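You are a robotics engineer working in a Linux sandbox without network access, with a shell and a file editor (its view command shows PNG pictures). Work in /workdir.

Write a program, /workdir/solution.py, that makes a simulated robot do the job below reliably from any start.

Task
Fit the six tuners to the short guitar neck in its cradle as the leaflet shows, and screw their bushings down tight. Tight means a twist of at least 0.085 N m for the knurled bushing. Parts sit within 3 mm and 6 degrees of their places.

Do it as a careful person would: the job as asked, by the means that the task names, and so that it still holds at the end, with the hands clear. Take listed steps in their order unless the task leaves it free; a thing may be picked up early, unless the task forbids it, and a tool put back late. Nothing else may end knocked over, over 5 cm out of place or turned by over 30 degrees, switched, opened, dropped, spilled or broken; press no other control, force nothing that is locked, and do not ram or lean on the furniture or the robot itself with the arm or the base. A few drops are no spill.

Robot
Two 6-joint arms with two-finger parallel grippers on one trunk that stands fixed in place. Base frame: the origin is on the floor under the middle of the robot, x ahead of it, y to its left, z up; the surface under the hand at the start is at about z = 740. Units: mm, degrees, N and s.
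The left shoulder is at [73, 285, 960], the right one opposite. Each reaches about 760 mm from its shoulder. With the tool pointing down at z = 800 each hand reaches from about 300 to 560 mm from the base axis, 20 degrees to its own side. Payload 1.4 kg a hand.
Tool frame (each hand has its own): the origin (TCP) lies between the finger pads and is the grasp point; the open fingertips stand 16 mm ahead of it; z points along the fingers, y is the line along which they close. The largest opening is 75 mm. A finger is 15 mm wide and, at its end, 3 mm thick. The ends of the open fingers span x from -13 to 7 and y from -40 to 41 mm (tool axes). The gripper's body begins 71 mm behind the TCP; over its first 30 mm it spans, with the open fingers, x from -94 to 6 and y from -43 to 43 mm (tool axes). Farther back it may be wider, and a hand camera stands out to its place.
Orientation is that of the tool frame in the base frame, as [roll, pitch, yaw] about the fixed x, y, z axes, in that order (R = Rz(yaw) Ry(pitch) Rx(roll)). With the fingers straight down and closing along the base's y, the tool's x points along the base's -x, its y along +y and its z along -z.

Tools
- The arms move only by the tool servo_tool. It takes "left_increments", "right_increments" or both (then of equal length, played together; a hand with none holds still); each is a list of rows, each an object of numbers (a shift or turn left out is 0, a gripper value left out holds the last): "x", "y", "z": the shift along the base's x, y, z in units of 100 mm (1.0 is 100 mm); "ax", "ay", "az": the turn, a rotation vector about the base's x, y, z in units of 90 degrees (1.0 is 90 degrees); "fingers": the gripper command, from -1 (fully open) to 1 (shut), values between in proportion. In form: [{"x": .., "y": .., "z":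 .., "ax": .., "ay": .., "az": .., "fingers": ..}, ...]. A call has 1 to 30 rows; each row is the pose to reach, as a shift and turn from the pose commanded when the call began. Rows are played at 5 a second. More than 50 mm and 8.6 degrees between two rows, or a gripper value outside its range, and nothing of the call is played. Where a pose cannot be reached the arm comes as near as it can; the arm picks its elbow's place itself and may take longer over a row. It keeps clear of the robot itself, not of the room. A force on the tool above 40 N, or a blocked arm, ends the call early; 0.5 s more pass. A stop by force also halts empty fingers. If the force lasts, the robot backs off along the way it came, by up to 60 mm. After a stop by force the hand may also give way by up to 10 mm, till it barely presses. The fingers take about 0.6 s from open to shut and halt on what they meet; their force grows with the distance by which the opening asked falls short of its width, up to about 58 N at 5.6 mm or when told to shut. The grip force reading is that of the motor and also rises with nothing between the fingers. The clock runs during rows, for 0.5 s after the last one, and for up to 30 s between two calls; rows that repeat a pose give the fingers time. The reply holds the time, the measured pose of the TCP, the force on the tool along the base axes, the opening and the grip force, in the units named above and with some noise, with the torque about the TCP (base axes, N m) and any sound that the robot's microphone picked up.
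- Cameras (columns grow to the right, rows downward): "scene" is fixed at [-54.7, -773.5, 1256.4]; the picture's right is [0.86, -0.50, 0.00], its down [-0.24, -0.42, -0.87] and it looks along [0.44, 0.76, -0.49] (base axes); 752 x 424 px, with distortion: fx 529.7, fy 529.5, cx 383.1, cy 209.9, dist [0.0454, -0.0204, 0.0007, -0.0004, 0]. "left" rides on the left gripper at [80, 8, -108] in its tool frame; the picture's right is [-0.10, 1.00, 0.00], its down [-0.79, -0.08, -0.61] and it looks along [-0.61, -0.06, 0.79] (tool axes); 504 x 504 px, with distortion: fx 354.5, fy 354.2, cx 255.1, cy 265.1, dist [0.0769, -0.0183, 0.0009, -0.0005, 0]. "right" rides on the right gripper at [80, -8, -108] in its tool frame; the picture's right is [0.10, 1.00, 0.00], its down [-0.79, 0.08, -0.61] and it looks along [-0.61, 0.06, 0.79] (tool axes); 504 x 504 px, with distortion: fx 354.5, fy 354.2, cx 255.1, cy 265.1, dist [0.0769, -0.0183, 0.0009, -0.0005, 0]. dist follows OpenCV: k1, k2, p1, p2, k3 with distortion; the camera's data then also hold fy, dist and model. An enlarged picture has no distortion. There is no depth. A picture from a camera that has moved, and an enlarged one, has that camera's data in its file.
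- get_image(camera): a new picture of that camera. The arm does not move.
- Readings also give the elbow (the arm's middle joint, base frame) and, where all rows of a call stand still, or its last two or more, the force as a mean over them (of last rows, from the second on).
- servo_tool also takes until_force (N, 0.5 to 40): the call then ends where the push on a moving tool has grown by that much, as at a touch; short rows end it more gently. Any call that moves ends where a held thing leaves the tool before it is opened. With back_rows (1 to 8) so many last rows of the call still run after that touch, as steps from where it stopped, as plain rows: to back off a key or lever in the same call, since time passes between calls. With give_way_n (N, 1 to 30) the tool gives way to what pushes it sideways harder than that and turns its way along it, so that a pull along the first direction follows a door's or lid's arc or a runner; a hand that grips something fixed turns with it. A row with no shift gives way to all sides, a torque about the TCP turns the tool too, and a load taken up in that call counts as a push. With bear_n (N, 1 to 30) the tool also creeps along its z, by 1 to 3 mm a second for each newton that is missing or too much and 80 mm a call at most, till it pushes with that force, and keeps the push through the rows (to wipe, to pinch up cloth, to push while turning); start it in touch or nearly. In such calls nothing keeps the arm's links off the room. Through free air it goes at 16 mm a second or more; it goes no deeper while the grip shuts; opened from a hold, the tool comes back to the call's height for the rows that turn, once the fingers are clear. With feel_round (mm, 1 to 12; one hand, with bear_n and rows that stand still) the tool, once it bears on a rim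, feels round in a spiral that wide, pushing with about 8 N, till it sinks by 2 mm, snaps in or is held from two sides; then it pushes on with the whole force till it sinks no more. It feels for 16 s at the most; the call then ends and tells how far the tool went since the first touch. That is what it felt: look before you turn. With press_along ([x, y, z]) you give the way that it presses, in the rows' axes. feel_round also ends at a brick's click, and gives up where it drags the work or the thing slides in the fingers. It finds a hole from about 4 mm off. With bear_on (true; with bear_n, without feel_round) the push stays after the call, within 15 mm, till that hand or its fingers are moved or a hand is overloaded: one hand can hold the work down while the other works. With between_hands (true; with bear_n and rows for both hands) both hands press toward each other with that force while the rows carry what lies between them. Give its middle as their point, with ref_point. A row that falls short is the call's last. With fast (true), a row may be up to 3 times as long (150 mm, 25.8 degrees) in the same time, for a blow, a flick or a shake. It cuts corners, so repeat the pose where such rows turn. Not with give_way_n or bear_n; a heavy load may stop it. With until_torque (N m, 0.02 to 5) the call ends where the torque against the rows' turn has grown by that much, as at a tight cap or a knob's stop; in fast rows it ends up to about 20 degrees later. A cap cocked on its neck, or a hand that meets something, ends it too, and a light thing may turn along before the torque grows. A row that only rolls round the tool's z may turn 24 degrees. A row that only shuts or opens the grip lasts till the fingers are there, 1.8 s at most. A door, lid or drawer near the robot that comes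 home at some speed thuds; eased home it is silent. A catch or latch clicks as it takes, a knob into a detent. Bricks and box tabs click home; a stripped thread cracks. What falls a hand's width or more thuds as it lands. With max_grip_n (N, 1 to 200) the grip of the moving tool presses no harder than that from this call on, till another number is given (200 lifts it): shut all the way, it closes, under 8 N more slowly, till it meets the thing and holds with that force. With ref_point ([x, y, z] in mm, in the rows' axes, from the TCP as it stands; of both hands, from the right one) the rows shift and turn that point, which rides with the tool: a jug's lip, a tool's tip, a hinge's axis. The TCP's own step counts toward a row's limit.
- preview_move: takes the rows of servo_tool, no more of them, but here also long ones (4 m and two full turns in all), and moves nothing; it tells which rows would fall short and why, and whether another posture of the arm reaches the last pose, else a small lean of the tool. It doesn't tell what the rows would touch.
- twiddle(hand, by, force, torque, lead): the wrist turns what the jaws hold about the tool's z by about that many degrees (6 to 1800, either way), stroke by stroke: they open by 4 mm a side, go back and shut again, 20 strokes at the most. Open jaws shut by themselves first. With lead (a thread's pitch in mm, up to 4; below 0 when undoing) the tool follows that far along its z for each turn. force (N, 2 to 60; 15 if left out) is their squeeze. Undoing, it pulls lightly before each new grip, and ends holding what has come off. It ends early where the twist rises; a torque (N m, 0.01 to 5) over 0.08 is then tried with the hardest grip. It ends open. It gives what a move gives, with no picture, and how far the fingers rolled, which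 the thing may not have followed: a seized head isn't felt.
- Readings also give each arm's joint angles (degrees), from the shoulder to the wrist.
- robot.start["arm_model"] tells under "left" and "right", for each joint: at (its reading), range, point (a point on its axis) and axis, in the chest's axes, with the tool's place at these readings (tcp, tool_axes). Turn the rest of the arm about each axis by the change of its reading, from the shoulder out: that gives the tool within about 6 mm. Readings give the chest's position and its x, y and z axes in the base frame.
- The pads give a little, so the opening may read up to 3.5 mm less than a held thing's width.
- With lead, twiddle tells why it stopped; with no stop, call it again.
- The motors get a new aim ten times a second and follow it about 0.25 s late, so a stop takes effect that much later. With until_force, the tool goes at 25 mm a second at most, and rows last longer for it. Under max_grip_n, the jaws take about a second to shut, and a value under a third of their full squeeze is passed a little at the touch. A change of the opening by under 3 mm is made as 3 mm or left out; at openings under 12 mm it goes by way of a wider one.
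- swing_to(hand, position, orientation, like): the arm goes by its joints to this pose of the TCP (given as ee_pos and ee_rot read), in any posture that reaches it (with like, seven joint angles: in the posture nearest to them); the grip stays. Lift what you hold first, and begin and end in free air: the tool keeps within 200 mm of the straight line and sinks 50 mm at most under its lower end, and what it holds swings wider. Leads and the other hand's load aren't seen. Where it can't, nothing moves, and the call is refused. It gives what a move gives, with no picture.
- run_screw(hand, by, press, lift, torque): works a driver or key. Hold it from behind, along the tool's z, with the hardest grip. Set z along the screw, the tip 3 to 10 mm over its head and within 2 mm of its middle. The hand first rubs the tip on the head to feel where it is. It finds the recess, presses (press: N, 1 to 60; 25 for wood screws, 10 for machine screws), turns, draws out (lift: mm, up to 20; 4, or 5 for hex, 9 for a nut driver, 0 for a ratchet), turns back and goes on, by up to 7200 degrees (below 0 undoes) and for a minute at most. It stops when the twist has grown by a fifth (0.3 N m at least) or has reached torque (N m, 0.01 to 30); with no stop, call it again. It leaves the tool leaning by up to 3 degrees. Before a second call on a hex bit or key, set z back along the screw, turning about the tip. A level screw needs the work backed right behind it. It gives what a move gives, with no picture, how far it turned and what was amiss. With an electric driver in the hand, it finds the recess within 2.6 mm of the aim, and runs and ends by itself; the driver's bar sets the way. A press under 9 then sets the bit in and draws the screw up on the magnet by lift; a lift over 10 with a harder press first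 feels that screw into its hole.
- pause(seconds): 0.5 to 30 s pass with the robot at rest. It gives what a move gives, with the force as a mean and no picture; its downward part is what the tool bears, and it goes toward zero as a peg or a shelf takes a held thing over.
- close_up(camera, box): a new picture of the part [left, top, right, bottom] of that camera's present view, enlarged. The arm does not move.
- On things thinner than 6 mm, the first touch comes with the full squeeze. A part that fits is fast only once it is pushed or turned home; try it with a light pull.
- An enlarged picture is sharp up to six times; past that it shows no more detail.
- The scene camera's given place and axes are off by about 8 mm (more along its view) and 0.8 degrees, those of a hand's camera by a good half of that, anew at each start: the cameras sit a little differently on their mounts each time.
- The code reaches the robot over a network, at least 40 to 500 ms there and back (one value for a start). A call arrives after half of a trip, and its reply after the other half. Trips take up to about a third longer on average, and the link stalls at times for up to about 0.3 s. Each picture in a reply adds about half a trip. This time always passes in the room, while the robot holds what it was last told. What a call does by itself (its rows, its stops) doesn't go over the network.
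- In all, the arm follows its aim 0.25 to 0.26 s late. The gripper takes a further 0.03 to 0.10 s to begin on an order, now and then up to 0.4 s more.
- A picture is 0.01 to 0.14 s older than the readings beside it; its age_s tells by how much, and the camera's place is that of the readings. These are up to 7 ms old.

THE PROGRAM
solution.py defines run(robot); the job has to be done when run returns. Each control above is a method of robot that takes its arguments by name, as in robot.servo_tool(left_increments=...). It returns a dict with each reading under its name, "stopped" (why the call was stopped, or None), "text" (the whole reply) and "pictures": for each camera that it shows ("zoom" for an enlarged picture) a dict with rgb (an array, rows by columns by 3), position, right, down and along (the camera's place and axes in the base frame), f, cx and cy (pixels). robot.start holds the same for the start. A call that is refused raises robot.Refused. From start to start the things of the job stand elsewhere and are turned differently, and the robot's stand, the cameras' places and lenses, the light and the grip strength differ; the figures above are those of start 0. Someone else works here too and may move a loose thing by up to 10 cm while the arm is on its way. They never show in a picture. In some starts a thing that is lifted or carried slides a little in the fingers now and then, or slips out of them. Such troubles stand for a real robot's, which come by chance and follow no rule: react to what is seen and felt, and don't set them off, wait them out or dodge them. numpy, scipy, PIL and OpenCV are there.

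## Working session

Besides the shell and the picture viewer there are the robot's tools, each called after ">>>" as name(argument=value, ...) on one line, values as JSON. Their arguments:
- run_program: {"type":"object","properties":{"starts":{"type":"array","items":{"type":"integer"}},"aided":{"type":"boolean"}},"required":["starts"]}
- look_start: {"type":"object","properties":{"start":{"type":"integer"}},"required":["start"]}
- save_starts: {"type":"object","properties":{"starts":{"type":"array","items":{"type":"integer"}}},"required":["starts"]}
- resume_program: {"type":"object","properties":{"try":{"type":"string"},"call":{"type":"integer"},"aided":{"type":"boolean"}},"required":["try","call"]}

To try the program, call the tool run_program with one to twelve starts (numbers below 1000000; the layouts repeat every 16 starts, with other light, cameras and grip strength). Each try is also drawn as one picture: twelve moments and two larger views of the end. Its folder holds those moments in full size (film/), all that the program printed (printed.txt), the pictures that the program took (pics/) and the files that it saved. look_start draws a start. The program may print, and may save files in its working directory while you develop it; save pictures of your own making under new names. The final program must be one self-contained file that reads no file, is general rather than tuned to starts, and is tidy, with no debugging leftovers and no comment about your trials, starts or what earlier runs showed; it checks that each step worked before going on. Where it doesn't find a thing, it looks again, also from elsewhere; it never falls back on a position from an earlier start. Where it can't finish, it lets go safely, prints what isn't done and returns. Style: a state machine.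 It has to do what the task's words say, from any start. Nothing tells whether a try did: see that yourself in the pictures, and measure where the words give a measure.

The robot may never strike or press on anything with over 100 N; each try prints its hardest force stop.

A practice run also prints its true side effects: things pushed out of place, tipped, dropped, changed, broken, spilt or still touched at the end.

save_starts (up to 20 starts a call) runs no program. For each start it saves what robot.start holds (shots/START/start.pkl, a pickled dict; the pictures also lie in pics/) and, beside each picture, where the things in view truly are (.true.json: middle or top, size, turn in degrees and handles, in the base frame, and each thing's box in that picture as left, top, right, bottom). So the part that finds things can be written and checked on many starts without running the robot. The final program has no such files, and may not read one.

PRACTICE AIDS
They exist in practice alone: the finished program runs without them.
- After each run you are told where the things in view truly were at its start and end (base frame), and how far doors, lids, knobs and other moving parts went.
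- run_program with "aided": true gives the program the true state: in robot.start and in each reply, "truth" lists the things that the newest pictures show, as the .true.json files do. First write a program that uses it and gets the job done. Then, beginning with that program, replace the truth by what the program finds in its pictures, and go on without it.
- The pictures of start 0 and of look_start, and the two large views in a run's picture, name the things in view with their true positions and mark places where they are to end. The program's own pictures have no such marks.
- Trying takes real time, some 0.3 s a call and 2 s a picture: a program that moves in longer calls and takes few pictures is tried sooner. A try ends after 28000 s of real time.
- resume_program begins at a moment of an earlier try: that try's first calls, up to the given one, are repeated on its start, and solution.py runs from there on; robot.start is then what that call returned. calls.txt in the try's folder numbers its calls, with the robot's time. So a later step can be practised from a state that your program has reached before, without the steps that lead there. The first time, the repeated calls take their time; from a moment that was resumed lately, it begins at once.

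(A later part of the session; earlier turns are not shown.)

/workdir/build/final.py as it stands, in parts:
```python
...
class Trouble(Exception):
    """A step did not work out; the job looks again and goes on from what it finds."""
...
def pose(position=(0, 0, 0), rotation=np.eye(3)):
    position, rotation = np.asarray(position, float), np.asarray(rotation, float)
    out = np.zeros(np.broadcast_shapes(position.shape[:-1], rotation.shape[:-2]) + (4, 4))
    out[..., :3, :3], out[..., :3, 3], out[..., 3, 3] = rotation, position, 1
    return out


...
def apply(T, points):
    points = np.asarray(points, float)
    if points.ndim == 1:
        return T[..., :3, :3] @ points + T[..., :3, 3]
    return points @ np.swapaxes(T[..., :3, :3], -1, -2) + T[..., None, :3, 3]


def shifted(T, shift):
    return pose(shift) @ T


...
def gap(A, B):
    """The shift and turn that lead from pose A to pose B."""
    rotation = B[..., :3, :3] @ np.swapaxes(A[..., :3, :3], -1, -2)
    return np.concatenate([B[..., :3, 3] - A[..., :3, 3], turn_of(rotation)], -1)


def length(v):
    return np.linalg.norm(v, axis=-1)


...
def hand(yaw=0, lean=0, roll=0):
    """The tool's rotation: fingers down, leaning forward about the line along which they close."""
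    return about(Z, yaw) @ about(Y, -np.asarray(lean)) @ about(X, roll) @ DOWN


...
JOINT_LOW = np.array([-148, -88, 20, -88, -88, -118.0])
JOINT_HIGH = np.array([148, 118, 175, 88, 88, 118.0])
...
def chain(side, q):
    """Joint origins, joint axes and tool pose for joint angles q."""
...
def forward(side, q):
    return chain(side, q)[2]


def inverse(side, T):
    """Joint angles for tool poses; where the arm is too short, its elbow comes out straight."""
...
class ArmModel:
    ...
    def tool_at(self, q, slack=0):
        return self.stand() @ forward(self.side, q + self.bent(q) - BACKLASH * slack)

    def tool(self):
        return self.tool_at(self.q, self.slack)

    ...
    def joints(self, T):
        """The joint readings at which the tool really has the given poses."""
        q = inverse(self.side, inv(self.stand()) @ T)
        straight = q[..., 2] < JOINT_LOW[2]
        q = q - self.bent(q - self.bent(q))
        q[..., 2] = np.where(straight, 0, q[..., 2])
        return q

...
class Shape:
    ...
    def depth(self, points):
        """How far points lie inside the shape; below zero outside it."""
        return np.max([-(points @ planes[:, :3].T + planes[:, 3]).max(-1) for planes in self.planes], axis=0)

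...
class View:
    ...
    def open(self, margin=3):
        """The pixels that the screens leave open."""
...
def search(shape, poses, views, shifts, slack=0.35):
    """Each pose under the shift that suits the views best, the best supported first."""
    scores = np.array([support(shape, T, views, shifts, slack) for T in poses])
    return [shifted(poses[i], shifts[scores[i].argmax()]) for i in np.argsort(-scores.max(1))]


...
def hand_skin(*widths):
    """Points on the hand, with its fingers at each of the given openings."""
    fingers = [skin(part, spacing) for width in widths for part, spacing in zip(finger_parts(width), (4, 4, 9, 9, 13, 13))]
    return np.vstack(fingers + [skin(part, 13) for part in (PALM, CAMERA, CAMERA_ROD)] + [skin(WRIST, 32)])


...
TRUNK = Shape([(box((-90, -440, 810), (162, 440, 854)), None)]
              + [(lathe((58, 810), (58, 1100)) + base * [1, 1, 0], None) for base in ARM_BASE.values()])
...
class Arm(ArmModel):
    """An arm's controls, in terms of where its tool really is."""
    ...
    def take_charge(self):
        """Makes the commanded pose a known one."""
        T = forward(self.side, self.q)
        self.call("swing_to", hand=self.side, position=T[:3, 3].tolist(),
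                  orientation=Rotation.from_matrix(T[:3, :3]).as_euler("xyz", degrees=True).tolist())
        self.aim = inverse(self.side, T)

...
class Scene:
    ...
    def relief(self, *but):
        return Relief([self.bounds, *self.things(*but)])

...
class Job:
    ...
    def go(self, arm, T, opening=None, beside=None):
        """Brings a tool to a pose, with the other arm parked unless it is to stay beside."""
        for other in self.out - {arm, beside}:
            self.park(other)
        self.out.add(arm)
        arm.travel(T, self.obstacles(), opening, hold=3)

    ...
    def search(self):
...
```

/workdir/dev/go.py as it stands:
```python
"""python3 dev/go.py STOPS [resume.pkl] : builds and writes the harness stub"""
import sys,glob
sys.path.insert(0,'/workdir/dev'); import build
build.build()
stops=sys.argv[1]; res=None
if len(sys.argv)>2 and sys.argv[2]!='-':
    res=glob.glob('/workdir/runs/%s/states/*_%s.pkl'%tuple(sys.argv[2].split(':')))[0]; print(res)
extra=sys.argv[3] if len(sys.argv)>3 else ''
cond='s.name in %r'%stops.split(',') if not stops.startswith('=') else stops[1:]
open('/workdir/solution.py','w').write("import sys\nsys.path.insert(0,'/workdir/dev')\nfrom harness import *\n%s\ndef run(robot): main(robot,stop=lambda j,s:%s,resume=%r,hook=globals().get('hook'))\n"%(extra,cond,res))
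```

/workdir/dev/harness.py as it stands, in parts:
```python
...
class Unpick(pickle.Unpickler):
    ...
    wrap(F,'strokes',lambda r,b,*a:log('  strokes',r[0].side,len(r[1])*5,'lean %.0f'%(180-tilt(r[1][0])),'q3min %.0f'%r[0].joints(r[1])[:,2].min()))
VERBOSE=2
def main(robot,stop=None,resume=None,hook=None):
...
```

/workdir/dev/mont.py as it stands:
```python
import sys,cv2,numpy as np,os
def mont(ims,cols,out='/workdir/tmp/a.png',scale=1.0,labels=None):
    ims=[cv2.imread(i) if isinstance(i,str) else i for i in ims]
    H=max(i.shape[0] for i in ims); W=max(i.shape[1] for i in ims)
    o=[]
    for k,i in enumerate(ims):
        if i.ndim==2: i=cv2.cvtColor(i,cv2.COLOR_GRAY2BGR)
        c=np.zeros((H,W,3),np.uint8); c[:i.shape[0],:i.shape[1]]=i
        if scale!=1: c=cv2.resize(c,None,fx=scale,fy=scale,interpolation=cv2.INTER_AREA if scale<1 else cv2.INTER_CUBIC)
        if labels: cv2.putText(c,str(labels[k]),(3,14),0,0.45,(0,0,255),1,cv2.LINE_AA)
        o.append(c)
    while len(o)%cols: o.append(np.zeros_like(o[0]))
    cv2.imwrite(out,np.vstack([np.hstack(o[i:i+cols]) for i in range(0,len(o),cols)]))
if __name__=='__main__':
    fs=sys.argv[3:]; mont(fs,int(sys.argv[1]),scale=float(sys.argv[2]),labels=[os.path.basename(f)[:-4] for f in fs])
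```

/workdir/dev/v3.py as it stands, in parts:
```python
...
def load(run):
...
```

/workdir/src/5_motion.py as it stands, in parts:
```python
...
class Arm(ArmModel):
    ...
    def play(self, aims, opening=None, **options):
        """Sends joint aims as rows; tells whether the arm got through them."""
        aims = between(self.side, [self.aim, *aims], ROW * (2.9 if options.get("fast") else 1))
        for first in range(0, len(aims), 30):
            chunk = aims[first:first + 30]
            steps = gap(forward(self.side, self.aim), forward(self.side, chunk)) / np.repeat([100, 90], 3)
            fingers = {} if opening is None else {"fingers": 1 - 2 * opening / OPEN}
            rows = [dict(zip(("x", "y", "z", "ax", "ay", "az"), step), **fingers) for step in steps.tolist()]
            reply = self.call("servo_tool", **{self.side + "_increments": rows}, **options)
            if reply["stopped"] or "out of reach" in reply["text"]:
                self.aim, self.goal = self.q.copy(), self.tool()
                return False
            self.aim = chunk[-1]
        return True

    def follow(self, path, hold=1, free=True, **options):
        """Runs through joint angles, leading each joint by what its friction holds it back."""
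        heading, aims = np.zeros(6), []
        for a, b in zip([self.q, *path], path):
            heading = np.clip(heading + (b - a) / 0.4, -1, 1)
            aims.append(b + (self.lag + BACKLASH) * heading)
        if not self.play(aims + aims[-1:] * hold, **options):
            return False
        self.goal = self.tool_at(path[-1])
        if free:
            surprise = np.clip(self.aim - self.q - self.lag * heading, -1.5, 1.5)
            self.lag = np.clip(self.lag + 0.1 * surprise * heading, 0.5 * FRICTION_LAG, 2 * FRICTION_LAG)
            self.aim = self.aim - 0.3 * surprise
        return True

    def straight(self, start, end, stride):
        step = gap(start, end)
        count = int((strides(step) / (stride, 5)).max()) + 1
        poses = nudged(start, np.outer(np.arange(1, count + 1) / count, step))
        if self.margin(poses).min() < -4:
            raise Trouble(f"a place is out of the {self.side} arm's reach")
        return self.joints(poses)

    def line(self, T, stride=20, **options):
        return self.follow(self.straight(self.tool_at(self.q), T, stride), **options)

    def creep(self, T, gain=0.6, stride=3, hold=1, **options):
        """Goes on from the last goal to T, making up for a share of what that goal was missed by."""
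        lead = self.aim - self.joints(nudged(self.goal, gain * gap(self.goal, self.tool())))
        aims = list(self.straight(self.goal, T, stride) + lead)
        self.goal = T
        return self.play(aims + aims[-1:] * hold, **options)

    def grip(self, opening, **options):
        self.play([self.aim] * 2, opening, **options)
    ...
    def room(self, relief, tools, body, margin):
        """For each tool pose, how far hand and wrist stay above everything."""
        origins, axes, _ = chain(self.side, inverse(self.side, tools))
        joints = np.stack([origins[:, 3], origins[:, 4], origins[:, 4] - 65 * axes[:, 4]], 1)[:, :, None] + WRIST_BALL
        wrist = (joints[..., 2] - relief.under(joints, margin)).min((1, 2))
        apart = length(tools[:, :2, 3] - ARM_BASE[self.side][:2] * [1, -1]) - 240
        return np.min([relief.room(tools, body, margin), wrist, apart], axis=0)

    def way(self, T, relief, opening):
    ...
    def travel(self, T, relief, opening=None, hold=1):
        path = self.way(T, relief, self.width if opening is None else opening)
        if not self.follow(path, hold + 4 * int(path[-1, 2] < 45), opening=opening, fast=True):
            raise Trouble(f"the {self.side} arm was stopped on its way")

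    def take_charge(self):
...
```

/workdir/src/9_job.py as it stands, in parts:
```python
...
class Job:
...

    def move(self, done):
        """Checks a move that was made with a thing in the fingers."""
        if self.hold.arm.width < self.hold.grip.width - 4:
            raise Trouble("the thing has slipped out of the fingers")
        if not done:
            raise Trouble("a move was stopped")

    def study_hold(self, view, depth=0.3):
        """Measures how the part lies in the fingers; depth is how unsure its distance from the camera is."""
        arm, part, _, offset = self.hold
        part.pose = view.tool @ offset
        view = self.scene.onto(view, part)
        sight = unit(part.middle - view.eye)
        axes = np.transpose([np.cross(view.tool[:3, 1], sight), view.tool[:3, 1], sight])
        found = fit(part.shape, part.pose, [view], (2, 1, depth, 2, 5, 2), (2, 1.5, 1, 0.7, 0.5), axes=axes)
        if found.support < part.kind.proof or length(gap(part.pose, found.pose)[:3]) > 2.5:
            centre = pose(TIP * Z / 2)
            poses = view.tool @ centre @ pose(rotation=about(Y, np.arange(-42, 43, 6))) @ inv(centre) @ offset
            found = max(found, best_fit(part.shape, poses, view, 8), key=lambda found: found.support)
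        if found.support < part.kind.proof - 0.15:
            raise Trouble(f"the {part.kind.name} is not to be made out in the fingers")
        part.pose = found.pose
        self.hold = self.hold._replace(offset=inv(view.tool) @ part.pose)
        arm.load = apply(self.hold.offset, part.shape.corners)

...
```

```bash
cd /workdir; cut -c1-170 runs/038_start0/log.txt | sed -n 15,200p
```

```text
  took w16.8 [112 t=224 real=31 pics=6]
== CARRY [112 t=224 real=31 pics=6]
  hold v6 T0.80 w16.8 offset [-1.4 -0.1 20.7] change [ 0.5 -0.2  0.5  0.3  0.2 -0.1] at [ 524.9 -239.8  803.4] t1.1 b88 | tune[525, -226, 825] y-2 t0
  destination 3 [292.8 -63.7 768.6] t0.0 b180 q [ 42.  30. 111.  35.  -0.  41.]
== SEAT_TUNER [114 t=227 real=35 pics=7]
  hold v7 T0.86 w16.8 offset [-1.3  0.1 20.6] change [ 0.1  0.2 -0.  -0.4 -0.1 -0.3] at [292.  -64.7 804.6] t0.7 b-180 | tune[277, -64, 826] y90 t1
    local v7 T0.86 C0.61 [ 0.8 -0.5  0.4  0.   0.  -0.2]
       line True by [  1.6   0.8 -20.5] err [ 1.  -1.6  1.5 -0.1 -0.2 -0. ] F [0.48 0.12 1.35]
  hold v8 T0.87 w16.8 offset [-1.5  0.1 20.5] change [-0.2  0.1 -0.1 -0.1 -0.4 -0. ] at [294.7 -65.6 785.4] t0.6 b180 | tune[280, -65, 807] y90 t1
    local v8 T0.87 C0.58 [ 0.2  0.5  0.1  0.1  0.1 -0.1]
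       line True by [-1.4  2.4 -9.5] err [0.5 0.8 0.1 0.2 0.  0.1] F [-2.62 -3.17  0.97]
  hold v9 T0.88 w16.8 offset [-1.7  0.1 20.3] change [-0.2 -0.  -0.2  0.1 -0.6  0.1] at [293.7 -62.2 776.1] t0.5 b180 | tune[280, -62, 798] y90 t0
    local v9 T0.88 C0.66 [-0.6  1.1 -0.2  0.   0.   0.1]
       creep True by [-1.5 -0.4 -3.6] err [ 0.5  0.4  0.7 -0.  -0.3 -0.1] F [-1.7 -2.5  0.3]
       creep True by [-0.5 -0.4 -7.2] err [ 0.2  0.5  1.2  0.  -0.3  0. ] F [ 0.32 -0.45  1.83]
  sink 4.5 True lag [0.2 0.5 1.2] F [ 0.32 -0.45  1.83] before 0.3
       creep True by [ 0.6 -0.5 -2.7] err [-0.8  0.5  1.4  0.  -0.2 -0. ] F [-0.1 -1.   3.6]
    grip 28 w27.8 err [-0.9 -0.1  1. ] F [-0.95 -1.43  4.07]
       line True by [ 0.2  0.6 12.4] err [ 1.3  1.1 -0.3 -0.1  0.   0.1] F [ 0.1  0.5 -1.5]
       line True by [-1.3 -1.2 33.3] err [-0.1 -0.4 -0.7 -0.  -0.1  0. ] F [ 0.69  0.32 -2.37]
    local v10 C0.66 [-0.8  0.3  0.3  0.1  0.1  0. ]
  track TUNER True v10 C0.66 T0.87 [291.4 -63.4 764.3] t0.1 b180 moved [-0.5 -0.1 -0.7 -0.  -0.1 -0.2]
  check_tuner True [-0.5 -0.1 -0.7 -0.  -0.1 -0.2] | tune[278, -63, 785] y90 t0
== FETCH [126 t=239 real=49 pics=11]
  examine [ 454. -249.  756.] v12 B0.17 T0.07 -> nothing
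  stock v11 right parts 12 dropped []
  sight True v13 T0.88 [ 393.7 -305.9  747.6] t0.2 b-73 moved [-0.9  0.3  1.3] | tune[397, -320, 769] y-163 t0
  take cost 0.0 right w 17 [ 394.2 -307.8  768.8] t179.8 b107 q [ -8.  31. 116.  30.   1.  64.]
       line True by [  3.9   1.2 -34.2] err [ 0.9 -1.2  0.5 -0.   0.2  0. ] F [-3.54 -0.02  1.08]
  track TUNER True v14 T0.89 [ 393.2 -305.2  747.7] t0.1 b-72 moved [-0.5  0.7  0.2  0.1  0.1  0.2]
       line True by [ -1.4   1.4 -12.3] err [ 1.  -1.3  0.2 -0.1  0.  -0.1] F [-0.2  -0.5   1.85]
       creep True by [-1.   1.3 -6.2] err [-0.7 -0.5 -0.3 -0.2 -0.1  0. ] F [-0.44 -0.65  2.15]
    grip 0 w16.8 err [-0.6 -0.3 -0.4] F [-0.51 -0.21  1.95]
       line True by [ 0.6  0.3 12.4] err [-1.7  0.4 -0.4 -0.1 -0.1  0.2] F [ 1.6 -0.2 -2.3]
       line True by [ 1.7 -0.4 53.4] err [-1.8  0.6 -1.4 -0.1  0.   0.1] F [ 0.41 -0.37 -2.36]
  took w16.8 [137 t=260 real=70 pics=15]
== CARRY [137 t=260 real=70 pics=15]
  hold v15 T0.66 w16.8 offset [ 1.   0.  20.5] change [-1.2 -0.3 -0.4 -0.1  0.1 -0.8] at [ 391.8 -305.2  812.4] t0.1 b-72 | tune[396, -319, 833] y-161 t0
  destination 2 [ 340.6 -147.8  768.6] t0.0 b-0 q [ 26.  29. 112.  35.   0.  26.]
== SEAT_TUNER [139 t=263 real=74 pics=16]
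  hold v16 T0.74 w16.8 offset [ 0.9  0.  20.5] change [-0.  -0.   0.  -0.  -0.   0.1] at [ 342.1 -146.9  802.3] t0.8 b-0 | tune[357, -147, 824] y-90 t0
    local v16 T0.74 C0.63 [0.4 0.3 0.6 0.  0.1 0. ]
       line True by [ -1.   -0.3 -18.1] err [-2.7 -0.3 -2.  -0.   0.2  0.2] F [-0.57 -0.02  1.54]
  hold v17 T0.73 w16.8 offset [ 1.  -0.  20.5] change [ 0.  -0.   0.   0.1 -0.   0. ] at [ 338.1 -148.   781.8] t0.3 b0 | tune[354, -148, 803] y-90 t0
    local v17 T0.73 C0.61 [-0.   1.1  0.8 -0.   0.1  0.2]
       line True by [ 2.5  1.3 -5.5] err [ 1.8  0.6  1.1 -0.   0.2 -0.1] F [-3.48 -1.4   0.69]
  hold v18 T0.71 w16.8 offset [ 0.9 -0.1 20.5] change [-0.  -0.1  0.   0.2  0.  -0.2] at [ 342.4 -146.1  777.5] t0.4 b0 | tune[358, -145, 799] y-90 t0
    local v18 T0.71 C0.60 [0.  0.3 0.7 0.  0.1 0. ]
       creep True by [-1.9 -1.4 -4.2] err [ 2.   1.7  1.3 -0.  -0.3  0.2] F [-1.1  0.4 -0.2]
       creep True by [-2.  -1.7 -7.8] err [ 1.1  0.4  2.2 -0.  -0.3  0.1] F [-0.62  0.05  1.83]
  sink 4.5 True lag [1.1 0.4 2.2] F [-0.62  0.05  1.83] before -0.2
       creep True by [-1.9 -0.4 -3.7] err [ 1.6  0.7  2.1 -0.  -0.4  0.1] F [0.1 0.1 1.8]
    grip 28 w27.8 err [1.3 0.  0.6] F [-2.85 -1.19  1.17]
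       line True by [ 0.4  0.7 13.4] err [ 0.7  1.   1.5 -0.1  0.3  0.1] F [ 0.3  0.2 -3.3]
       line True by [-0.7 -1.1 31.5] err [ 0.6  0.5  0.7 -0.2  0.4 -0. ] F [-0.06  0.51 -2.37]
    local v19 C0.61 [-0.5  0.7  0.9  0.1  0.1  0.1]
  track TUNER True v19 C0.61 T0.78 [ 339.8 -147.1  765.2] t0.2 b0 moved [-0.3  0.1 -0.2  0.1 -0.   0.1]
  check_tuner True [-0.3  0.1 -0.2  0.1 -0.   0.1] | tune[356, -147, 785] y-90 t0
== FETCH [151 t=275 real=86 pics=20]
  examine [ 414. -249.  755.] v21 B0.15 T0.19 -> nothing
  examine [ 262. -249.  755.] v22 B0.17 T0.09 -> nothing
  examine [ 301. -249.  755.] v23 B0.22 T0.24 -> nothing
  stock v20 right parts 12 dropped []
  sight True v24 T0.90 [ 338.3 -295.5  747.6] t0.5 b-90 moved [0.4 1.6 2.9] | tune[337, -310, 769] y-180 t0
  take cost 0.0 right w 17 [ 338.1 -297.4  768.8] t179.5 b90 q [ -8.  20. 135.  22.   1.  81.]
       line True by [ -0.9   2.6 -33.9] err [-0.3 -0.6  0.1 -0.1 -0.1  0.1] F [-0.62 -0.64  1.76]
  track TUNER True v25 T0.86 [ 338.2 -294.4  747.7] t0.5 b-90 moved [-0.1  1.1  0.1  0.1  0.   0.1]
       line True by [  0.6   0.6 -11.7] err [-1.2  0.2 -0.4 -0.1 -0.   0.2] F [-0.1  -0.77  2.12]
       creep True by [ 1.3 -0.2 -5.6] err [-1.7 -0.  -1.1 -0.1 -0.   0.2] F [-0.31 -0.45  1.4 ]
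    grip 0 w16.8 err [-1.1  0.7 -1.3] F [-2.32 -0.13  1.48]
       line True by [ 1.1 -0.7 13.3] err [ 0.6 -0.6  0.6 -0.2 -0.1 -0.1] F [ 0.4  0.1 -3.8]
       line True by [-0.6  0.6 52.4] err [ 0.3  0.4  0.5 -0.1 -0.   0. ] F [ 0.49 -0.34 -2.29]
  took w16.8 [164 t=303 real=119 pics=26]
== CARRY [164 t=303 real=119 pics=26]
  hold v26 T0.55 w16.8 offset [ 1.1  0.1 19.7] change [-0.3 -0.4 -0.2 -0.1  0.2 -0.1] at [ 338.6 -294.1  814.7] t0.7 b-90 | tune[338, -310, 836] y180 t0
  destination 1 [ 340.7 -105.8  768.6] t0.0 b-0 q [ 32.  33. 106.  38.   0.  32.]
== SEAT_TUNER [166 t=308 real=124 pics=27]
  hold v27 T0.72 w16.8 offset [ 1.   0.  19.7] change [-0.1 -0.1 -0.   0.2 -0.1 -0.1] at [ 338.3 -102.4  804.6] t0.2 b-0 | tune[353, -101, 826] y-90 t0
    local v27 T0.72 C0.58 [ 0.8 -0.2 -0.1  0.   0.  -0.1]
       line True by [  3.1  -3.7 -21. ] err [-1.  -0.4  0.5 -0.1  0.1 -0.1] F [-0.2   0.24  1.42]
  hold v28 T0.72 w16.8 offset [ 1.   0.1 19.7] change [-0.   0.1  0.  -0.1 -0.   0.1] at [ 340.5 -106.8  783.7] t0.2 b-1 | tune[355, -106, 805] y-90 t0
    local v28 T0.72 C0.53 [ 0.8  0.1  0.2  0.   0.  -0.1]
       line True by [ 0.9  1.1 -8. ] err [-0.7  0.5  0.9 -0.   0.3 -0.2] F [-3.3  -2.4   0.51]
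  hold v29 T0.77 w16.8 offset [ 1.   0.  19.8] change [ 0.  -0.1  0.   0.2 -0.  -0.1] at [ 340.5 -105.5  776.5] t0.4 b-0 | tune[356, -106, 798] y-90 t1
    local v29 T0.77 C0.44 [0.1 1.  0.1 0.  0.  0.1]
       creep True by [ 0.1  0.7 -3.8] err [ 1.9  0.7  0.9  0.1 -0.2 -0.2] F [-0.3  0.   1.8]
       creep True by [-1.9 -0.7 -7.4] err [ 0.2 -0.1  0.3  0.1 -0.  -0.2] F [ 0.13 -0.36  2.03]
  sink 4.5 True lag [ 0.2 -0.1  0.3] F [ 0.13 -0.36  2.03] before 1.8
       creep True by [-1.   0.1 -1.3] err [ 0.8 -0.1  1.   0.  -0.  -0.2] F [2.3 1.  7.4]
    grip 28 w27.8 err [1.1 2.2 0.6] F [-0.06 -0.53  6.6 ]
       line True by [-0.3 -2.3 12.5] err [ 1.5  1.4  0.9  0.3 -0.3 -0. ] F [ 3.6  2.2 -2.2]
       line True by [-1.5 -1.5 32.1] err [ 0.5  0.1  0.4 -0.   0.3 -0. ] F [-0.47  0.4  -1.77]
    local v30 C0.50 [-0.2 -0.   0.3  0.   0.  -0. ]
  track TUNER True v30 C0.50 T0.74 [ 340.4 -105.8  764.8] t0.1 b-0 moved [-0.1  0.  -0.1  0.1  0.  -0.1]
  check_tuner True [-0.1  0.  -0.1  0.1  0.  -0.1] | tune[356, -105, 785] y-90 t0
== FETCH [178 t=320 real=139 pics=31]
  examine [ 415. -565.  747.] v32 B0.48 T0.30 -> nothing
  stock v31 right parts 12 dropped []
  sight True v33 T0.86 [ 331.9 -459.8  738.7] t0.5 b81 moved [0.2 0.3 1.4] | tune[332, -445, 760] y-9 t0
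  take cost 0.0 right w 17 [ 332.  -457.9  759.9] t179.5 b81 q [-39.  30. 121.  26.   1.  59.]
       line True by [ -0.4   3.2 -32.3] err [-0.2  0.8 -3.5  0.2  0.2  0.2] F [-1.37  0.53  1.57]
  track TUNER True v34 T0.86 [ 331.9 -460.1  739. ] t0.7 b81 moved [ 0.  -0.3  0.3  0.2  0.  -0.1]
       line True by [ 0.4 -2.1 -8. ] err [ 1.  -0.1 -1.  -0.1  0.1  0.3] F [0.24 0.33 1.94]
       creep True by [-1.   0.1 -5. ] err [ 0.8 -0.6  1.5 -0.2  0.   0.2] F [-0.03  0.23  2.19]
    grip 0 w16.8 err [ 0.7 -0.7  1.1] F [-1.88  1.95  3.07]
       line True by [-0.7  0.7 10.9] err [ 0.5 -0.   0.4 -0.3 -0.2  0.1] F [ 2.7 -2.8 -2.8]
       line True by [-0.5  0.  52.6] err [-0.7  0.3 -0.5 -0.1  0.1  0.1] F [ 0.25 -0.11 -2.63]
  took w16.8 [189 t=338 real=157 pics=35]
== CARRY [189 t=338 real=157 pics=35]
  hold v35 T0.79 w16.8 offset [-2.7  0.1 22.3] change [-1.2  0.5 -0.  -0.4  0.5 -0.9] at [ 331.2 -459.9  802.4] t1.3 b82 | tune[332, -444, 823] y-8 t1
  destination 2 [ 292.6 -147.7  768.6] t0.0 b180 q [ 31.  21. 124.  31.   1.  31.]
== SEAT_TUNER [191 t=341 real=162 pics=36]
  hold v36 T0.91 w16.8 offset [-2.9 -0.1 22.1] change [-0.2 -0.2 -0.1  0.3 -0.8  0.4] at [ 288.6 -148.2  801.8] t0.5 b179 | tune[273, -147, 823] y90 t1
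    local v36 T0.91 C0.63 [ 1.1 -0.6  0.9  0.1  0.  -0.1]
       line True by [  5.1  -0.1 -17.3] err [-1.2 -1.2  0.2 -0.  -0.2 -0.1] F [-1.03  0.09  1.36]
  hold v37 T0.90 w16.8 offset [-3. -0. 22.] change [-0.1  0.1 -0.1 -0.1 -0.2 -0. ] at [ 292.7 -149.5  784.9] t0.4 b180 | tune[277, -149, 806] y90 t0
    local v37 T0.90 C0.62 [ 0.9  0.3  0.6  0.1 -0.  -0.1]
       line True by [ 0.8  2.2 -8.7] err [-0.1 -0.  -0.2 -0.3  0.3  0. ] F [-2.78 -2.3   0.99]
  hold v38 T0.91 w16.8 offset [-3. -0. 22.] change [-0.  -0.  -0.1  0.  -0.1  0. ] at [ 293.3 -147.6  776.2] t0.3 b180 | tune[279, -147, 798] y90 t0
    local v38 T0.91 C0.50 [-0.5  0.5  0.3  0.   0.   0.1]
       creep True by [-1.1  0.2 -3.3] err [ 2.5  0.9  1.8 -0.1 -0.2 -0.2] F [-0.3 -0.4  1.4]
       creep True by [-2.5 -0.9 -8.3] err [ 1.5  0.2  1.3 -0.1 -0.1 -0.2] F [-0.37 -0.32  1.84]
  sink 4.5 True lag [1.5 0.2 1.3] F [-0.37 -0.32  1.84] before 1.4
       creep True by [-0.7 -0.2 -2.8] err [ 0.7  0.6  1.  -0.1 -0.1 -0.3] F [-2.  -1.4  1. ]
    grip 28 w27.8 err [1.3 1.  0.9] F [-0.56 -0.32  1.27]
       line True by [-0.5 -0.2 12.2] err [ 2.6  1.4  2.   0.1 -0.2  0. ] F [ 0.7 -0.1 -2.6]
       line True by [-2.6 -1.1 31. ] err [ 0.8 -0.6  0.7 -0.1  0.2 -0.1] F [ 0.54  0.54 -1.88]
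    local v39 C0.51 [-0.4 -0.3  0.3  0.1  0.1 -0. ]
  track TUNER True v39 C0.51 T0.88 [ 292.3 -147.7  764.5] t0.1 b180 moved [ 0.1  0.3 -0.4 -0.2  0.  -0.1]
  check_tuner True [ 0.1  0.3 -0.4 -0.2  0.  -0.1] | tune[278, -147, 785] y90 t0
== FETCH [203 t=353 real=175 pics=40]
  examine [ 294. -248.  755.] v41 B0.19 T0.14 -> nothing
  stock v40 right parts 12 dropped []
  sight True v42 T0.85 [ 205.5 -184.7  738.1] t0.4 b82 moved [-0.2  0.2  0.3] | tune[207, -170, 760] y-8 t0
  take cost 4.5 right w 17 [ 206.3 -178.7  758.6] t160.3 b-98 q [ 57.  30. 131.  34.   8. -25.]
   [208] right hand out of reach, approached as far as the arm can: row 1 (row 1: the arm would meet the robot's body; short by 9.0 mm and 1.0 degrees)
       line False by [  1.1   0.7 -40.2] err [-3.3 -3.3 38.1 -0.9  0.3  0. ] F [-0.9 -1.1  2.2]
  track TUNER True v43 T0.84 [ 205.4 -185.2  738.3] t0.3 b82 moved [-0.1 -0.5  0.2 -0.1  0.1 -0.1]
   [210] right hand out of reach, approached as far as the arm can: row 1 (row 1: the arm would meet the robot's body; short by 9.0 mm and 0.0 degrees)
       line False by [  2.7   3.  -49.8] err [-3.2 -2.8 49.8 -0.9  0.2  0.1] F [-0.1  0.3  1.9]
   [211] right hand out of reach, approached as far as the arm can: row 1 (row 1: the arm would meet the robot's body; short by 4.0 mm and 0.0 degrees)
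       creep False by [  3.2   2.8 -55.8] err [-3.2 -2.9 55.8 -0.9  0.2  0.1] F [-0.6  0.3  1.5]
PRINT Trouble in FETCH: the fingers met something on their way down
== RECOVER [211 t=363 real=187 pics=44]
END [211 t=363 real=187 pics=44]
```

```bash
cd /workdir
cat > solution.py <<'E'
import sys
sys.path.insert(0,'/workdir/dev')
from dv import *
import re
def run(robot):
    arm=Arm('right',robot); arm.take_charge(); T0=forward('right',arm.aim); rng=np.random.default_rng(0); out=[]
    for k in range(700):
        y=rng.uniform(-520,-20); z=rng.choice([755,765,790,820,850,900]); R=hand(rng.uniform(-150,150),rng.uniform(-35,45),rng.choice([0,0,rng.uniform(-20,20)]))
        xs=np.linspace(345,120,26); Ts=pose(np.c_[xs,0*xs+y,0*xs+z],R)
        q=inverse('right',Ts); ok=np.minimum(q-JOINT_LOW,JOINT_HIGH-q).min(-1)>0
        n=int(np.argmin(ok)) if not ok.all() else len(ok)
        if n<14: continue
        Ts=Ts[:n]
        steps=gap(T0,Ts)/np.repeat([100,90],3)
        try: r=robot.preview_move(right_increments=[dict(zip(("x","y","z","ax","ay","az"),s)) for s in steps.tolist()])
        except robot.Refused as e: print(e); continue
        out.append((Ts,r['text']))
        if len(out)<4: print(r['text'][:500])
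    pickle.dump(out,open('prev.pkl','wb')); print(len(out))
E
```

```text
(no output)
```

>>> run_program(starts=[0], aided=true)

```text
start 0: the program ran to its end; ended at 80 s after 498 calls; force stops 0; side effects: none; picture: runs/039_start0/film.png
truly, at the start (base frame, mm): short guitar neck middle [472.0, 124.0, 753.0], turned -88.0 degrees; sealed tuner middle [332.0, -445.0, 760.0], turned -9.0 degrees; sealed tuner middle [625.0, -275.0, 760.0], turned -54.0 degrees; sealed tuner middle [337.0, -310.0, 769.0], turned 180.0 degrees; sealed tuner middle [397.0, -320.0, 769.0], turned -163.0 degrees; sealed tuner middle [207.0, -170.0, 760.0], turned -8.0 degrees; sealed tuner middle [526.0, -226.0, 760.0], turned -2.0 degrees; knurled bushing middle [215.0, -1.0, 746.0], turned -2.0 degrees; knurled bushing middle [347.0, -204.0, 746.0], turned 155.0 degrees; knurled bushing middle [331.0, -257.0, 755.0], turned -41.0 degrees; knurled bushing middle [396.0, -188.0, 746.0], turned -160.0 degrees; knurled bushing middle [525.0, -289.0, 746.0], turned -42.0 degrees; tuner board middle [357.0, -285.0, 749.0], turned -90.0 degrees; neck cradle middle [317.0, 120.0, 765.0], turned -90.0 degrees; red patch lead middle [439.0, -567.0, 743.0]; tuner leaflet middle [663.0, -21.0, 873.0], turned -93.0 degrees
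truly, at the end (base frame, mm): short guitar neck middle [472.0, 124.0, 753.0], turned -88.0 degrees; sealed tuner middle [332.0, -445.0, 760.0], turned -9.0 degrees; sealed tuner middle [625.0, -275.0, 760.0], turned -54.0 degrees; sealed tuner middle [337.0, -310.0, 769.0], turned 180.0 degrees; sealed tuner middle [397.0, -320.0, 769.0], turned -163.0 degrees; sealed tuner middle [207.0, -170.0, 760.0], turned -8.0 degrees; sealed tuner middle [526.0, -226.0, 760.0], turned -2.0 degrees; knurled bushing middle [215.0, -1.0, 746.0], turned -2.0 degrees; knurled bushing middle [347.0, -204.0, 746.0], turned 155.0 degrees; knurled bushing middle [331.0, -257.0, 755.0], turned -41.0 degrees; knurled bushing middle [396.0, -188.0, 746.0], turned -160.0 degrees; knurled bushing middle [525.0, -289.0, 746.0], turned -42.0 degrees; tuner board middle [357.0, -285.0, 749.0], turned -90.0 degrees; neck cradle middle [317.0, 120.0, 765.0], turned -90.0 degrees; red patch lead middle [439.0, -567.0, 743.0]; tuner leaflet middle [663.0, -21.0, 873.0], turned -93.0 degrees
right hand would fall short: row 1, 2, 3, 4, 5, 6, 7, 8, 9, 10, 11, 12, 13, 14, 15, 16, 17, 18, 19, 20, 21, 22, 23, 24, 25, 26 (row 1: the arm would meet the other arm; short by 82.0 mm and 23.0 degrees; no clear posture reaches the last pose from here)
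right hand would fall short: row 1, 2, 3, 4, 5, 6, 7, 8, 9, 10, 11, 12, 13, 14, 15, 16, 17, 18, 19, 20, 21, 22, 23, 24, 25, 26 (row 1: the arm would meet the other arm; short by 100.0 mm and 58.0 degrees; no clear posture reaches the last pose from here)
right hand would fall short: row 21, 22, 23, 24, 25, 26 (row 21: the arm would meet the robot's body; short by 11.0 mm and 0.0 degrees; no clear posture reaches the last pose from here)
497
```

```bash
cd /workdir; cat > dev/x1.py <<'E'
from dv import *
import re,collections
D=pickle.load(open('/workdir/runs/039_start0/prev.pkl','rb'))
print(collections.Counter(re.sub(r'[\d.]+','',re.search(r'\(row \d+: ([^;]*)',t).group(1)) if '(row' in t else t[:50] for _,t in D))
rows=[];free=[]
for Ts,t in D:
    m=re.search(r"\(row (\d+): the arm would meet the robot's body; short by ([\d.]+)",t)
    if m and int(m.group(1))>1:
        k=int(m.group(1))-1; T=shifted(Ts[k],[float(m.group(2)),0,0]); rows.append(T); free+=list(Ts[:k])
    elif '(row' not in t: free+=list(Ts)
rows=np.array(rows); free=np.array(free); print(len(rows),len(free))
pickle.dump((rows,free),open('/workdir/tmp/self.pkl','wb'))
q=inverse('right',rows); o,a,_=chain('right',q)
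for T,oo,qq in list(zip(rows,o,q))[:45]:
    pts=apply(T,hand_skin(75)); d=-TRUNK.depth(pts); i=d.argmin()
    print(T[:3,3].round(),'wrist',oo[4].round(),'knuckle',oo[3].round(),'q',qq.round(),'skin %.0f'%d[i],hand_skin(75)[i].round())
E
cd dev; python3 x1.py
```

```text
Counter({"the arm would meet the robot's body": 361, 'the arm would meet the other arm': 97, 'every row is in reach': 39})
361 6485
[ 176. -432.  755.] wrist [ 247. -407.  910.] knuckle [ 254. -411.  983.] q [-30.  20. 147.  19.  10. -42.] skin 5 [  5.  68. -64.]
[ 185. -506.  755.] wrist [ 181. -510.  927.] knuckle [ 185. -517. 1000.] q [ -60.   20.  140.   27.  -16. -112.] skin -5 [-57.  68. -52.]
[ 194. -234.  765.] wrist [ 253. -203.  924.] knuckle [ 262. -198.  997.] q [ 27.  17. 146.  25.   0.  -1.] skin 2 [  5.  68. -52.]
[ 177. -445.  900.] wrist [ 179. -355. 1047.] knuckle [ 171. -352. 1120.] q [ -25.  -33.  151.   55.   15. -115.] skin 5 [-94.  68. -64.]
[ 202. -318.  900.] wrist [ 196. -326. 1072.] knuckle [ 202. -327. 1146.] q [-11. -28. 143.  70.  11. 112.] skin 4 [-69. -68. -52.]
[ 193. -205.  850.] wrist [ 120. -182. 1004.] knuckle [ 115. -191. 1077.] q [ 63. -27. 159.  41.  41.  78.] skin 5 [  5. -45. -13.]
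[ 310. -141.  790.] wrist [ 272. -147.  958.] knuckle [ 246. -166. 1025.] q [ 36.  11. 144.   0.  12.  24.] skin -4 [ 106.   21. -122.]
[ 228. -280.  765.] wrist [ 229. -350.  922.] knuckle [ 245. -355.  994.] q [ -17.   12.  154.   27.  -37. -112.] skin -2 [-69.  68. -52.]
[ 286. -251.  820.] wrist [ 207. -154.  938.] knuckle [ 210. -151. 1012.] q [ 45.  11. 149.  24.  32. -83.] skin -0 [-94.  68. -64.]
[ 215. -399.  765.] wrist [ 254. -504.  895.] knuckle [ 276. -527.  962.] q [-46.  36. 124.  45.  -7.  32.] skin -3 [  5. -68. -52.]
[ 167. -227.  900.] wrist [ 166. -212. 1071.] knuckle [ 160. -217. 1145.] q [ 40. -32. 145.  61.  -8. -53.] skin 10 [  5.  68. -64.]
[ 253. -244.  765.] wrist [ 226. -141.  900.] knuckle [ 237. -130.  973.] q [ 44.  25. 142.  25.  20. -59.] skin 9 [-57.  68. -64.]
[ 221. -348.  820.] wrist [ 241. -453.  955.] knuckle [ 256. -466. 1026.] q [-40.  15. 137.  44. -20.  15.] skin -2 [  5. -68. -52.]
[ 184. -423.  850.] wrist [ 300. -409.  976.] knuckle [ 328. -421. 1044.] q [-24.  19. 126.  59.  14. -28.] skin 6 [ 5. 40. 14.]
[ 234. -234.  790.] wrist [ 222. -315.  941.] knuckle [ 219. -315. 1015.] q [ -5.  -0. 160.  18. -43. -86.] skin -2 [  5.  68. -64.]
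[ 203. -360.  850.] wrist [ 263. -284.  992.] knuckle [ 280. -283. 1064.] q [  4.   1. 142.  50.  14. -46.] skin 3 [ 5. 40. 14.]
[ 209. -431.  850.] wrist [ 225. -413. 1020.] knuckle [ 228. -415. 1094.] q [-34.  -7. 142.  49.  23.  97.] skin 3 [-20. -43.   1.]
[ 279. -322.  900.] wrist [ 209. -343. 1056.] knuckle [ 167. -331. 1115.] q [-16. -36. 153.  26. -15.  -6.] skin 3 [ 106.   21. -122.]
[ 312. -165.  755.] wrist [ 272. -166.  922.] knuckle [ 246. -183.  990.] q [ 32.  18. 148. -10.  14.  27.] skin -2 [ 106.   21. -122.]
[ 231. -231.  765.] wrist [ 230. -199.  934.] knuckle [ 227. -200. 1008.] q [ 31.   9. 153.  17.  -4. -62.] skin -2 [-94.  68. -52.]
[ 214. -429.  765.] wrist [ 250. -394.  930.] knuckle [ 265. -402. 1002.] q [ -26.   16.  145.   32.    3. -117.] skin -3 [-94.  68. -52.]
[ 263. -311.  790.] wrist [ 240. -357.  954.] knuckle [ 240. -357. 1028.] q [-18.   2. 153.  25.  -2.  99.] skin -2 [-94. -68. -64.]
[ 221. -268.  820.] wrist [ 236. -216.  983.] knuckle [ 253. -207. 1055.] q [ 26.   2. 144.  49.  -1. -99.] skin 3 [-44.  47. -24.]
[ 130. -169.  900.] wrist [ 132. -157. 1072.] knuckle [ 126. -169. 1144.] q [ 63. -27. 142.  54.  -3. -17.] skin -28 [ 106.   21. -122.]
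[ 210. -324.  900.] wrist [ 256. -330. 1066.] knuckle [ 257. -330. 1140.] q [ -9. -13. 135.  59.   0.  -2.] skin -10 [ 106.   10. -122.]
[ 211. -107.  850.] wrist [ 217. -193.  999.] knuckle [ 190. -211. 1065.] q [ 34. -14. 155.  13. -37. -50.] skin 4 [  1.  45. -13.]
[ 228. -434.  765.] wrist [ 239. -392.  931.] knuckle [ 239. -392. 1005.] q [ -27.   10.  151.   18.   -0. -103.] skin -1 [  5.  68. -64.]
[ 265. -238.  765.] wrist [ 207. -136.  891.] knuckle [ 215. -127.  964.] q [ 48.  26. 145.  18.  27. -69.] skin -3 [ -94.   45. -110.]
[ 210. -356.  820.] wrist [ 247. -308.  981.] knuckle [ 252. -308. 1055.] q [ -2.  -3. 149.  38.   5. -55.] skin 4 [  5.  55. -34.]
[ 188. -483.  820.] wrist [ 238. -463.  983.] knuckle [ 239. -464. 1057.] q [-42.   7. 138.  37.   3. -65.] skin 3 [  5.  55. -34.]
[ 169. -109.  765.] wrist [ 253. -119.  915.] knuckle [ 261. -111.  988.] q [ 43.  26. 134.  30. -11.  49.] skin 6 [  5. -57. -39.]
[ 178. -511.  765.] wrist [ 182. -430.  917.] knuckle [ 154. -400.  979.] q [-47.  10. 167. -30.  29.  37.] skin -10 [   6.  -45. -110.]
[ 233. -294.  790.] wrist [ 228. -264.  959.] knuckle [ 229. -264. 1033.] q [ 12.  -3. 155.  28.  25.  93.] skin -1 [  5. -68. -64.]
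[ 216. -157.  765.] wrist [ 234. -174.  935.] knuckle [ 232. -175. 1009.] q [ 36.  11. 148.  19.   6.  80.] skin -2 [  5. -68. -64.]
[ 206. -102.  850.] wrist [ 202. -176. 1005.] knuckle [ 171. -203. 1066.] q [ 41. -17. 156.   7. -23. -14.] skin 3 [ 5. 43. -2.]
[ 226. -430.  820.] wrist [ 210. -476.  985.] knuckle [ 213. -480. 1059.] q [-50.   5. 139.  40.   0.  74.] skin -1 [-43. -52. -29.]
[ 237. -419.  790.] wrist [ 186. -540.  901.] knuckle [ 201. -569.  968.] q [-62.  34. 127.  45. -25.  51.] skin -3 [-20. -68. -64.]
[ 145. -256.  900.] wrist [ 157. -155. 1039.] knuckle [ 170. -135. 1109.] q [ 56. -10. 140.  69.  10. -25.] skin 1 [  91.   21. -103.]
[ 216. -252.  755.] wrist [ 253. -145.  884.] knuckle [ 277. -126.  952.] q [ 39.  34. 134.  36.  12. -36.] skin -1 [  5.  68. -64.]
[ 226. -313.  790.] wrist [ 231. -305.  962.] knuckle [ 223. -305. 1035.] q [ -2.  -6. 157.  22. -10. -59.] skin -2 [  5.  68. -64.]
[ 212. -260.  820.] wrist [ 251. -341.  967.] knuckle [ 265. -344. 1039.] q [-12.   4. 147.  40. -13.  51.] skin 3 [  5. -55. -34.]
[ 198. -238.  755.] wrist [ 258. -330.  888.] knuckle [ 275. -333.  960.] q [ -9.  26. 149.  19. -23.  25.] skin 10 [  5. -59. -64.]
[ 182. -411.  790.] wrist [ 276. -386.  932.] knuckle [ 295. -393. 1003.] q [-22.  19. 139.  37.  12. -35.] skin 8 [  5.  45. -13.]
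[ 193. -133.  850.] wrist [ 271. -150. 1002.] knuckle [ 285. -140. 1074.] q [ 35.  11. 128.  54.  -7.  64.] skin 4 [  5. -40.  14.]
[ 138. -340.  900.] wrist [ 200. -330. 1060.] knuckle [ 208. -332. 1134.] q [-12. -25. 144.  67.   2. -20.] skin -28 [  82.   21. -111.]
```

```bash
cd /workdir; cat > dev/x2.py <<'E'
from harness import *
import harness
job,_=Unpick(open('/workdir/runs/038_start0/states/RECOVER_211.pkl','rb')).load()
a=job.right; T=forward('right',a.q); print(T[:3,3],a.tool()[:3,3],a.q,a.width,a.errors)
for w in(28,75):
    pts=apply(T,hand_skin(w)); d=-TRUNK.depth(pts); print(w,d.min(),hand_skin(w)[d.argmin()],pts[d.argmin()])
rows,free=pickle.load(open('/workdir/tmp/self.pkl','rb'))
S=hand_skin(75)
def dist(T):
    p=apply(T,S); e=np.maximum(np.maximum([-90,-435,812]-p,p-[160,435,852]),0); d=length(e); i=d.argmin(); return d[i],S[i],p[i]
R=[dist(T) for T in rows]; d=np.array([r[0] for r in R]); print(np.percentile(d,[0,5,25,50,75,90,95,99,100]))
for i in np.argsort(-d)[:25]: print(rows[i][:3,3].round(),inverse('right',rows[i]).round(),'%.0f'%d[i],R[i][1].round(),R[i][2].round())
E
cd dev; python3 x2.py
```

```text
[ 197.  -168.7  816. ] [ 203.03 -182.08  814.61] [ 56.76  19.29 129.    47.41   8.3  -25.29] 27.8 [ 0.03  0.25  0.32  2.88 -0.77  0.94  0.    0.01 -0.01  0.09  0.2   0.   12.96 -2.84 -6.22 -0.31 -1.27  0.    2.64 -1.01 -6.46 -0.49  0.03  0.18]
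28 -2.244107426332988 [-44.5  44.  -52. ] [ 159.76 -105.71  851.57]
75 -17.71681133585946 [-94.   67.5 -52. ] [142.08 -56.14 836.28]
[ 0.    0.    0.85  5.11  8.27 32.68 33.7  60.58 86.77]
[ 251. -205.  900.] [ 28. -27. 145.  36.   5.  10.] 87 [ 5. 42.  6.] [ 237. -166.  892.]
[ 259. -374.  900.] [-13. -34. 151.  32.  16.  23.] 79 [  91.  -21. -103.] [ 143. -303.  931.]
[ 279. -322.  900.] [-16. -36. 153.  26. -15.  -6.] 69 [  91.  -21. -103.] [ 143. -343.  921.]
[ 247. -297.  850.] [  0. -14. 147.  35.   4.  20.] 64 [  5. -50. -24.] [ 221. -341.  872.]
[ 215. -351.  900.] [-17. -21. 139.  53.  -2. -11.] 58 [  5. -40.  14.] [ 208. -390.  885.]
[ 210. -324.  900.] [ -9. -13. 135.  59.   0.  -2.] 52 [  5. -40.  14.] [ 200. -364.  886.]
[ 222. -354.  900.] [ -7. -41. 151.  45.  20.  36.] 48 [  5. -40.  14.] [ 194. -383.  885.]
[ 219. -221.  850.] [ 16.  -7. 142.  41.  -9.   6.] 47 [ 5. 42.  3.] [ 207. -180.  854.]
[ 215. -342.  820.] [-15. -19. 158.  26.  -4. -16.] 39 [  5.  59. -45.] [ 198. -283.  862.]
[ 186. -276.  900.] [-32. -13. 144.  68. -17.  63.] 39 [ -7. -38.  14.] [ 147. -273.  891.]
[ 207. -164.  900.] [ 36. -35. 150.  35. -13. -16.] 38 [ 5. 40. 14.] [ 175. -138.  887.]
[ 201. -271.  900.] [ 44. -33. 149.  64.  42.  90.] 38 [  5. -40.  14.] [ 176. -303.  886.]
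[ 211. -304.  900.] [ 52. -23. 154.  60.  31. -70.] 37 [-15.  42.   6.] [ 172. -321.  887.]
[ 183. -307.  900.] [  2. -12. 136.  65.   1.  -9.] 36 [ 5. 40. 14.] [ 169. -269.  887.]
[ 168. -441.  900.] [ -11.  -45.  161.   53.   30. -112.] 35 [-9. 38. 11.] [ 130. -444.  885.]
[ 224. -334.  820.] [-15.  -1. 145.  36.   0.  12.] 35 [  5. -57. -39.] [ 194. -382.  859.]
[ 202. -318.  900.] [-11. -28. 143.  70.  11. 112.] 34 [  5. -40.  14.] [ 169. -294.  885.]
[ 175. -340.  900.] [-37. -52. 153.  60. -23. -48.] 34 [ 5. 40. 14.] [ 167. -301.  885.]
[ 177. -369.  900.] [-50. -31. 145.  65.  -1.  83.] 34 [ -7. -38.  14.] [ 145. -348.  886.]
[ 196. -324.  900.] [-20. -31. 144.  67.   7.  96.] 33 [  5. -40.  14.] [ 161. -303.  885.]
[ 161. -212.  900.] [ 62. -45. 151.  59.  29.  61.] 33 [  5. -40.  14.] [ 162. -252.  885.]
[ 156. -328.  900.] [ -5. -23. 142.  66.   2. -19.] 33 [-7. 38. 14.] [ 152. -290.  885.]
[ 189. -262.  900.] [ 42. -29. 145.  65.   5. -75.] 33 [-7. 38. 14.] [ 153. -274.  885.]
[ 185. -285.  900.] [ 18. -46. 150.  59.  20.  49.] 33 [  5. -40.  14.] [ 164. -320.  885.]
[ 167. -227.  900.] [ 40. -32. 145.  61.  -8. -53.] 33 [ 5. 38. 14.] [ 130. -232.  885.]
```

```bash
cd /workdir; python3 - <<'E'
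import re
p='src/5_motion.py'; s=open(p).read()
s=s.replace('''        """Sends joint aims as rows; tells whether the arm got through them."""''','''        """Sends joint aims as rows; tells whether the arm got through them without reaching a torque asked for."""''')
s=s.replace('''                self.aim, self.goal = self.q.copy(), self.tool()
                return False
''','''                self.aim, self.goal = self.q.copy(), self.tool()
                if "until_torque" in options and reply["stopped"]:
                    return False
                raise Trouble(f"the {self.side} arm was stopped: {reply['stopped'] or 'out of reach'}")
''')
s=s.replace('''        return self.follow(self.straight(self.tool_at(self.q), T, stride), **options)''','''        self.follow(self.straight(self.tool_at(self.q), T, stride), **options)''')
s=s.replace('''        return self.play(aims + aims[-1:] * hold, **options)

    def grip''','''        self.play(aims + aims[-1:] * hold, **options)

    def grip''')
s=s.replace('''        if not self.follow(path, hold + 4 * int(path[-1, 2] < 45), opening=opening, fast=True):
            raise Trouble(f"the {self.side} arm was stopped on its way")
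''','''        self.follow(path, hold + 4 * int(path[-1, 2] < 45), opening=opening, fast=True)
''')
s=s.replace('''        return np.min([relief.room(tools, body, margin), wrist, apart], axis=0)
''','''        return np.min([relief.room(tools, body, margin), wrist, apart, self.leeway(tools, body) - margin], axis=0)

    def leeway(self, tools, body):
        """How far the hand stays from the trunk by the readings, which the robot's own guard goes by."""
        leeway, near = np.full(len(tools), np.inf), tools[:, 0, 3] < 350
        if near.any():
            points = apply(forward(self.side, self.joints(tools[near])), body)
            leeway[near] = (np.abs(points) - TRUNK.solids[0].max(0)).max(-1).min(-1) - 3
        return leeway
''')
open(p,'w').write(s)
p='src/9_job.py'; s=open(p).read()
s=re.sub(r'self\.move\((.*)\)\n',lambda m:m.group(1)+'\n',s)
s=s.replace("        True\n","")
a=s.index("    def move(self, done):"); b=s.index("    def study_hold")
s=s[:a]+s[b:]
open(p,'w').write(s)
E
grep -n "move(" src/9_job.py; sed -i 's/^VERBOSE=2/VERBOSE=0/' dev/harness.py; python3 dev/go.py RECOVER,LAY_NECK 038_start0:203
```

```text
177:                scene.parts.remove(part)
240:            self.scene.parts.remove(part)
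/workdir/runs/038_start0/states/FETCH_203.pkl
```

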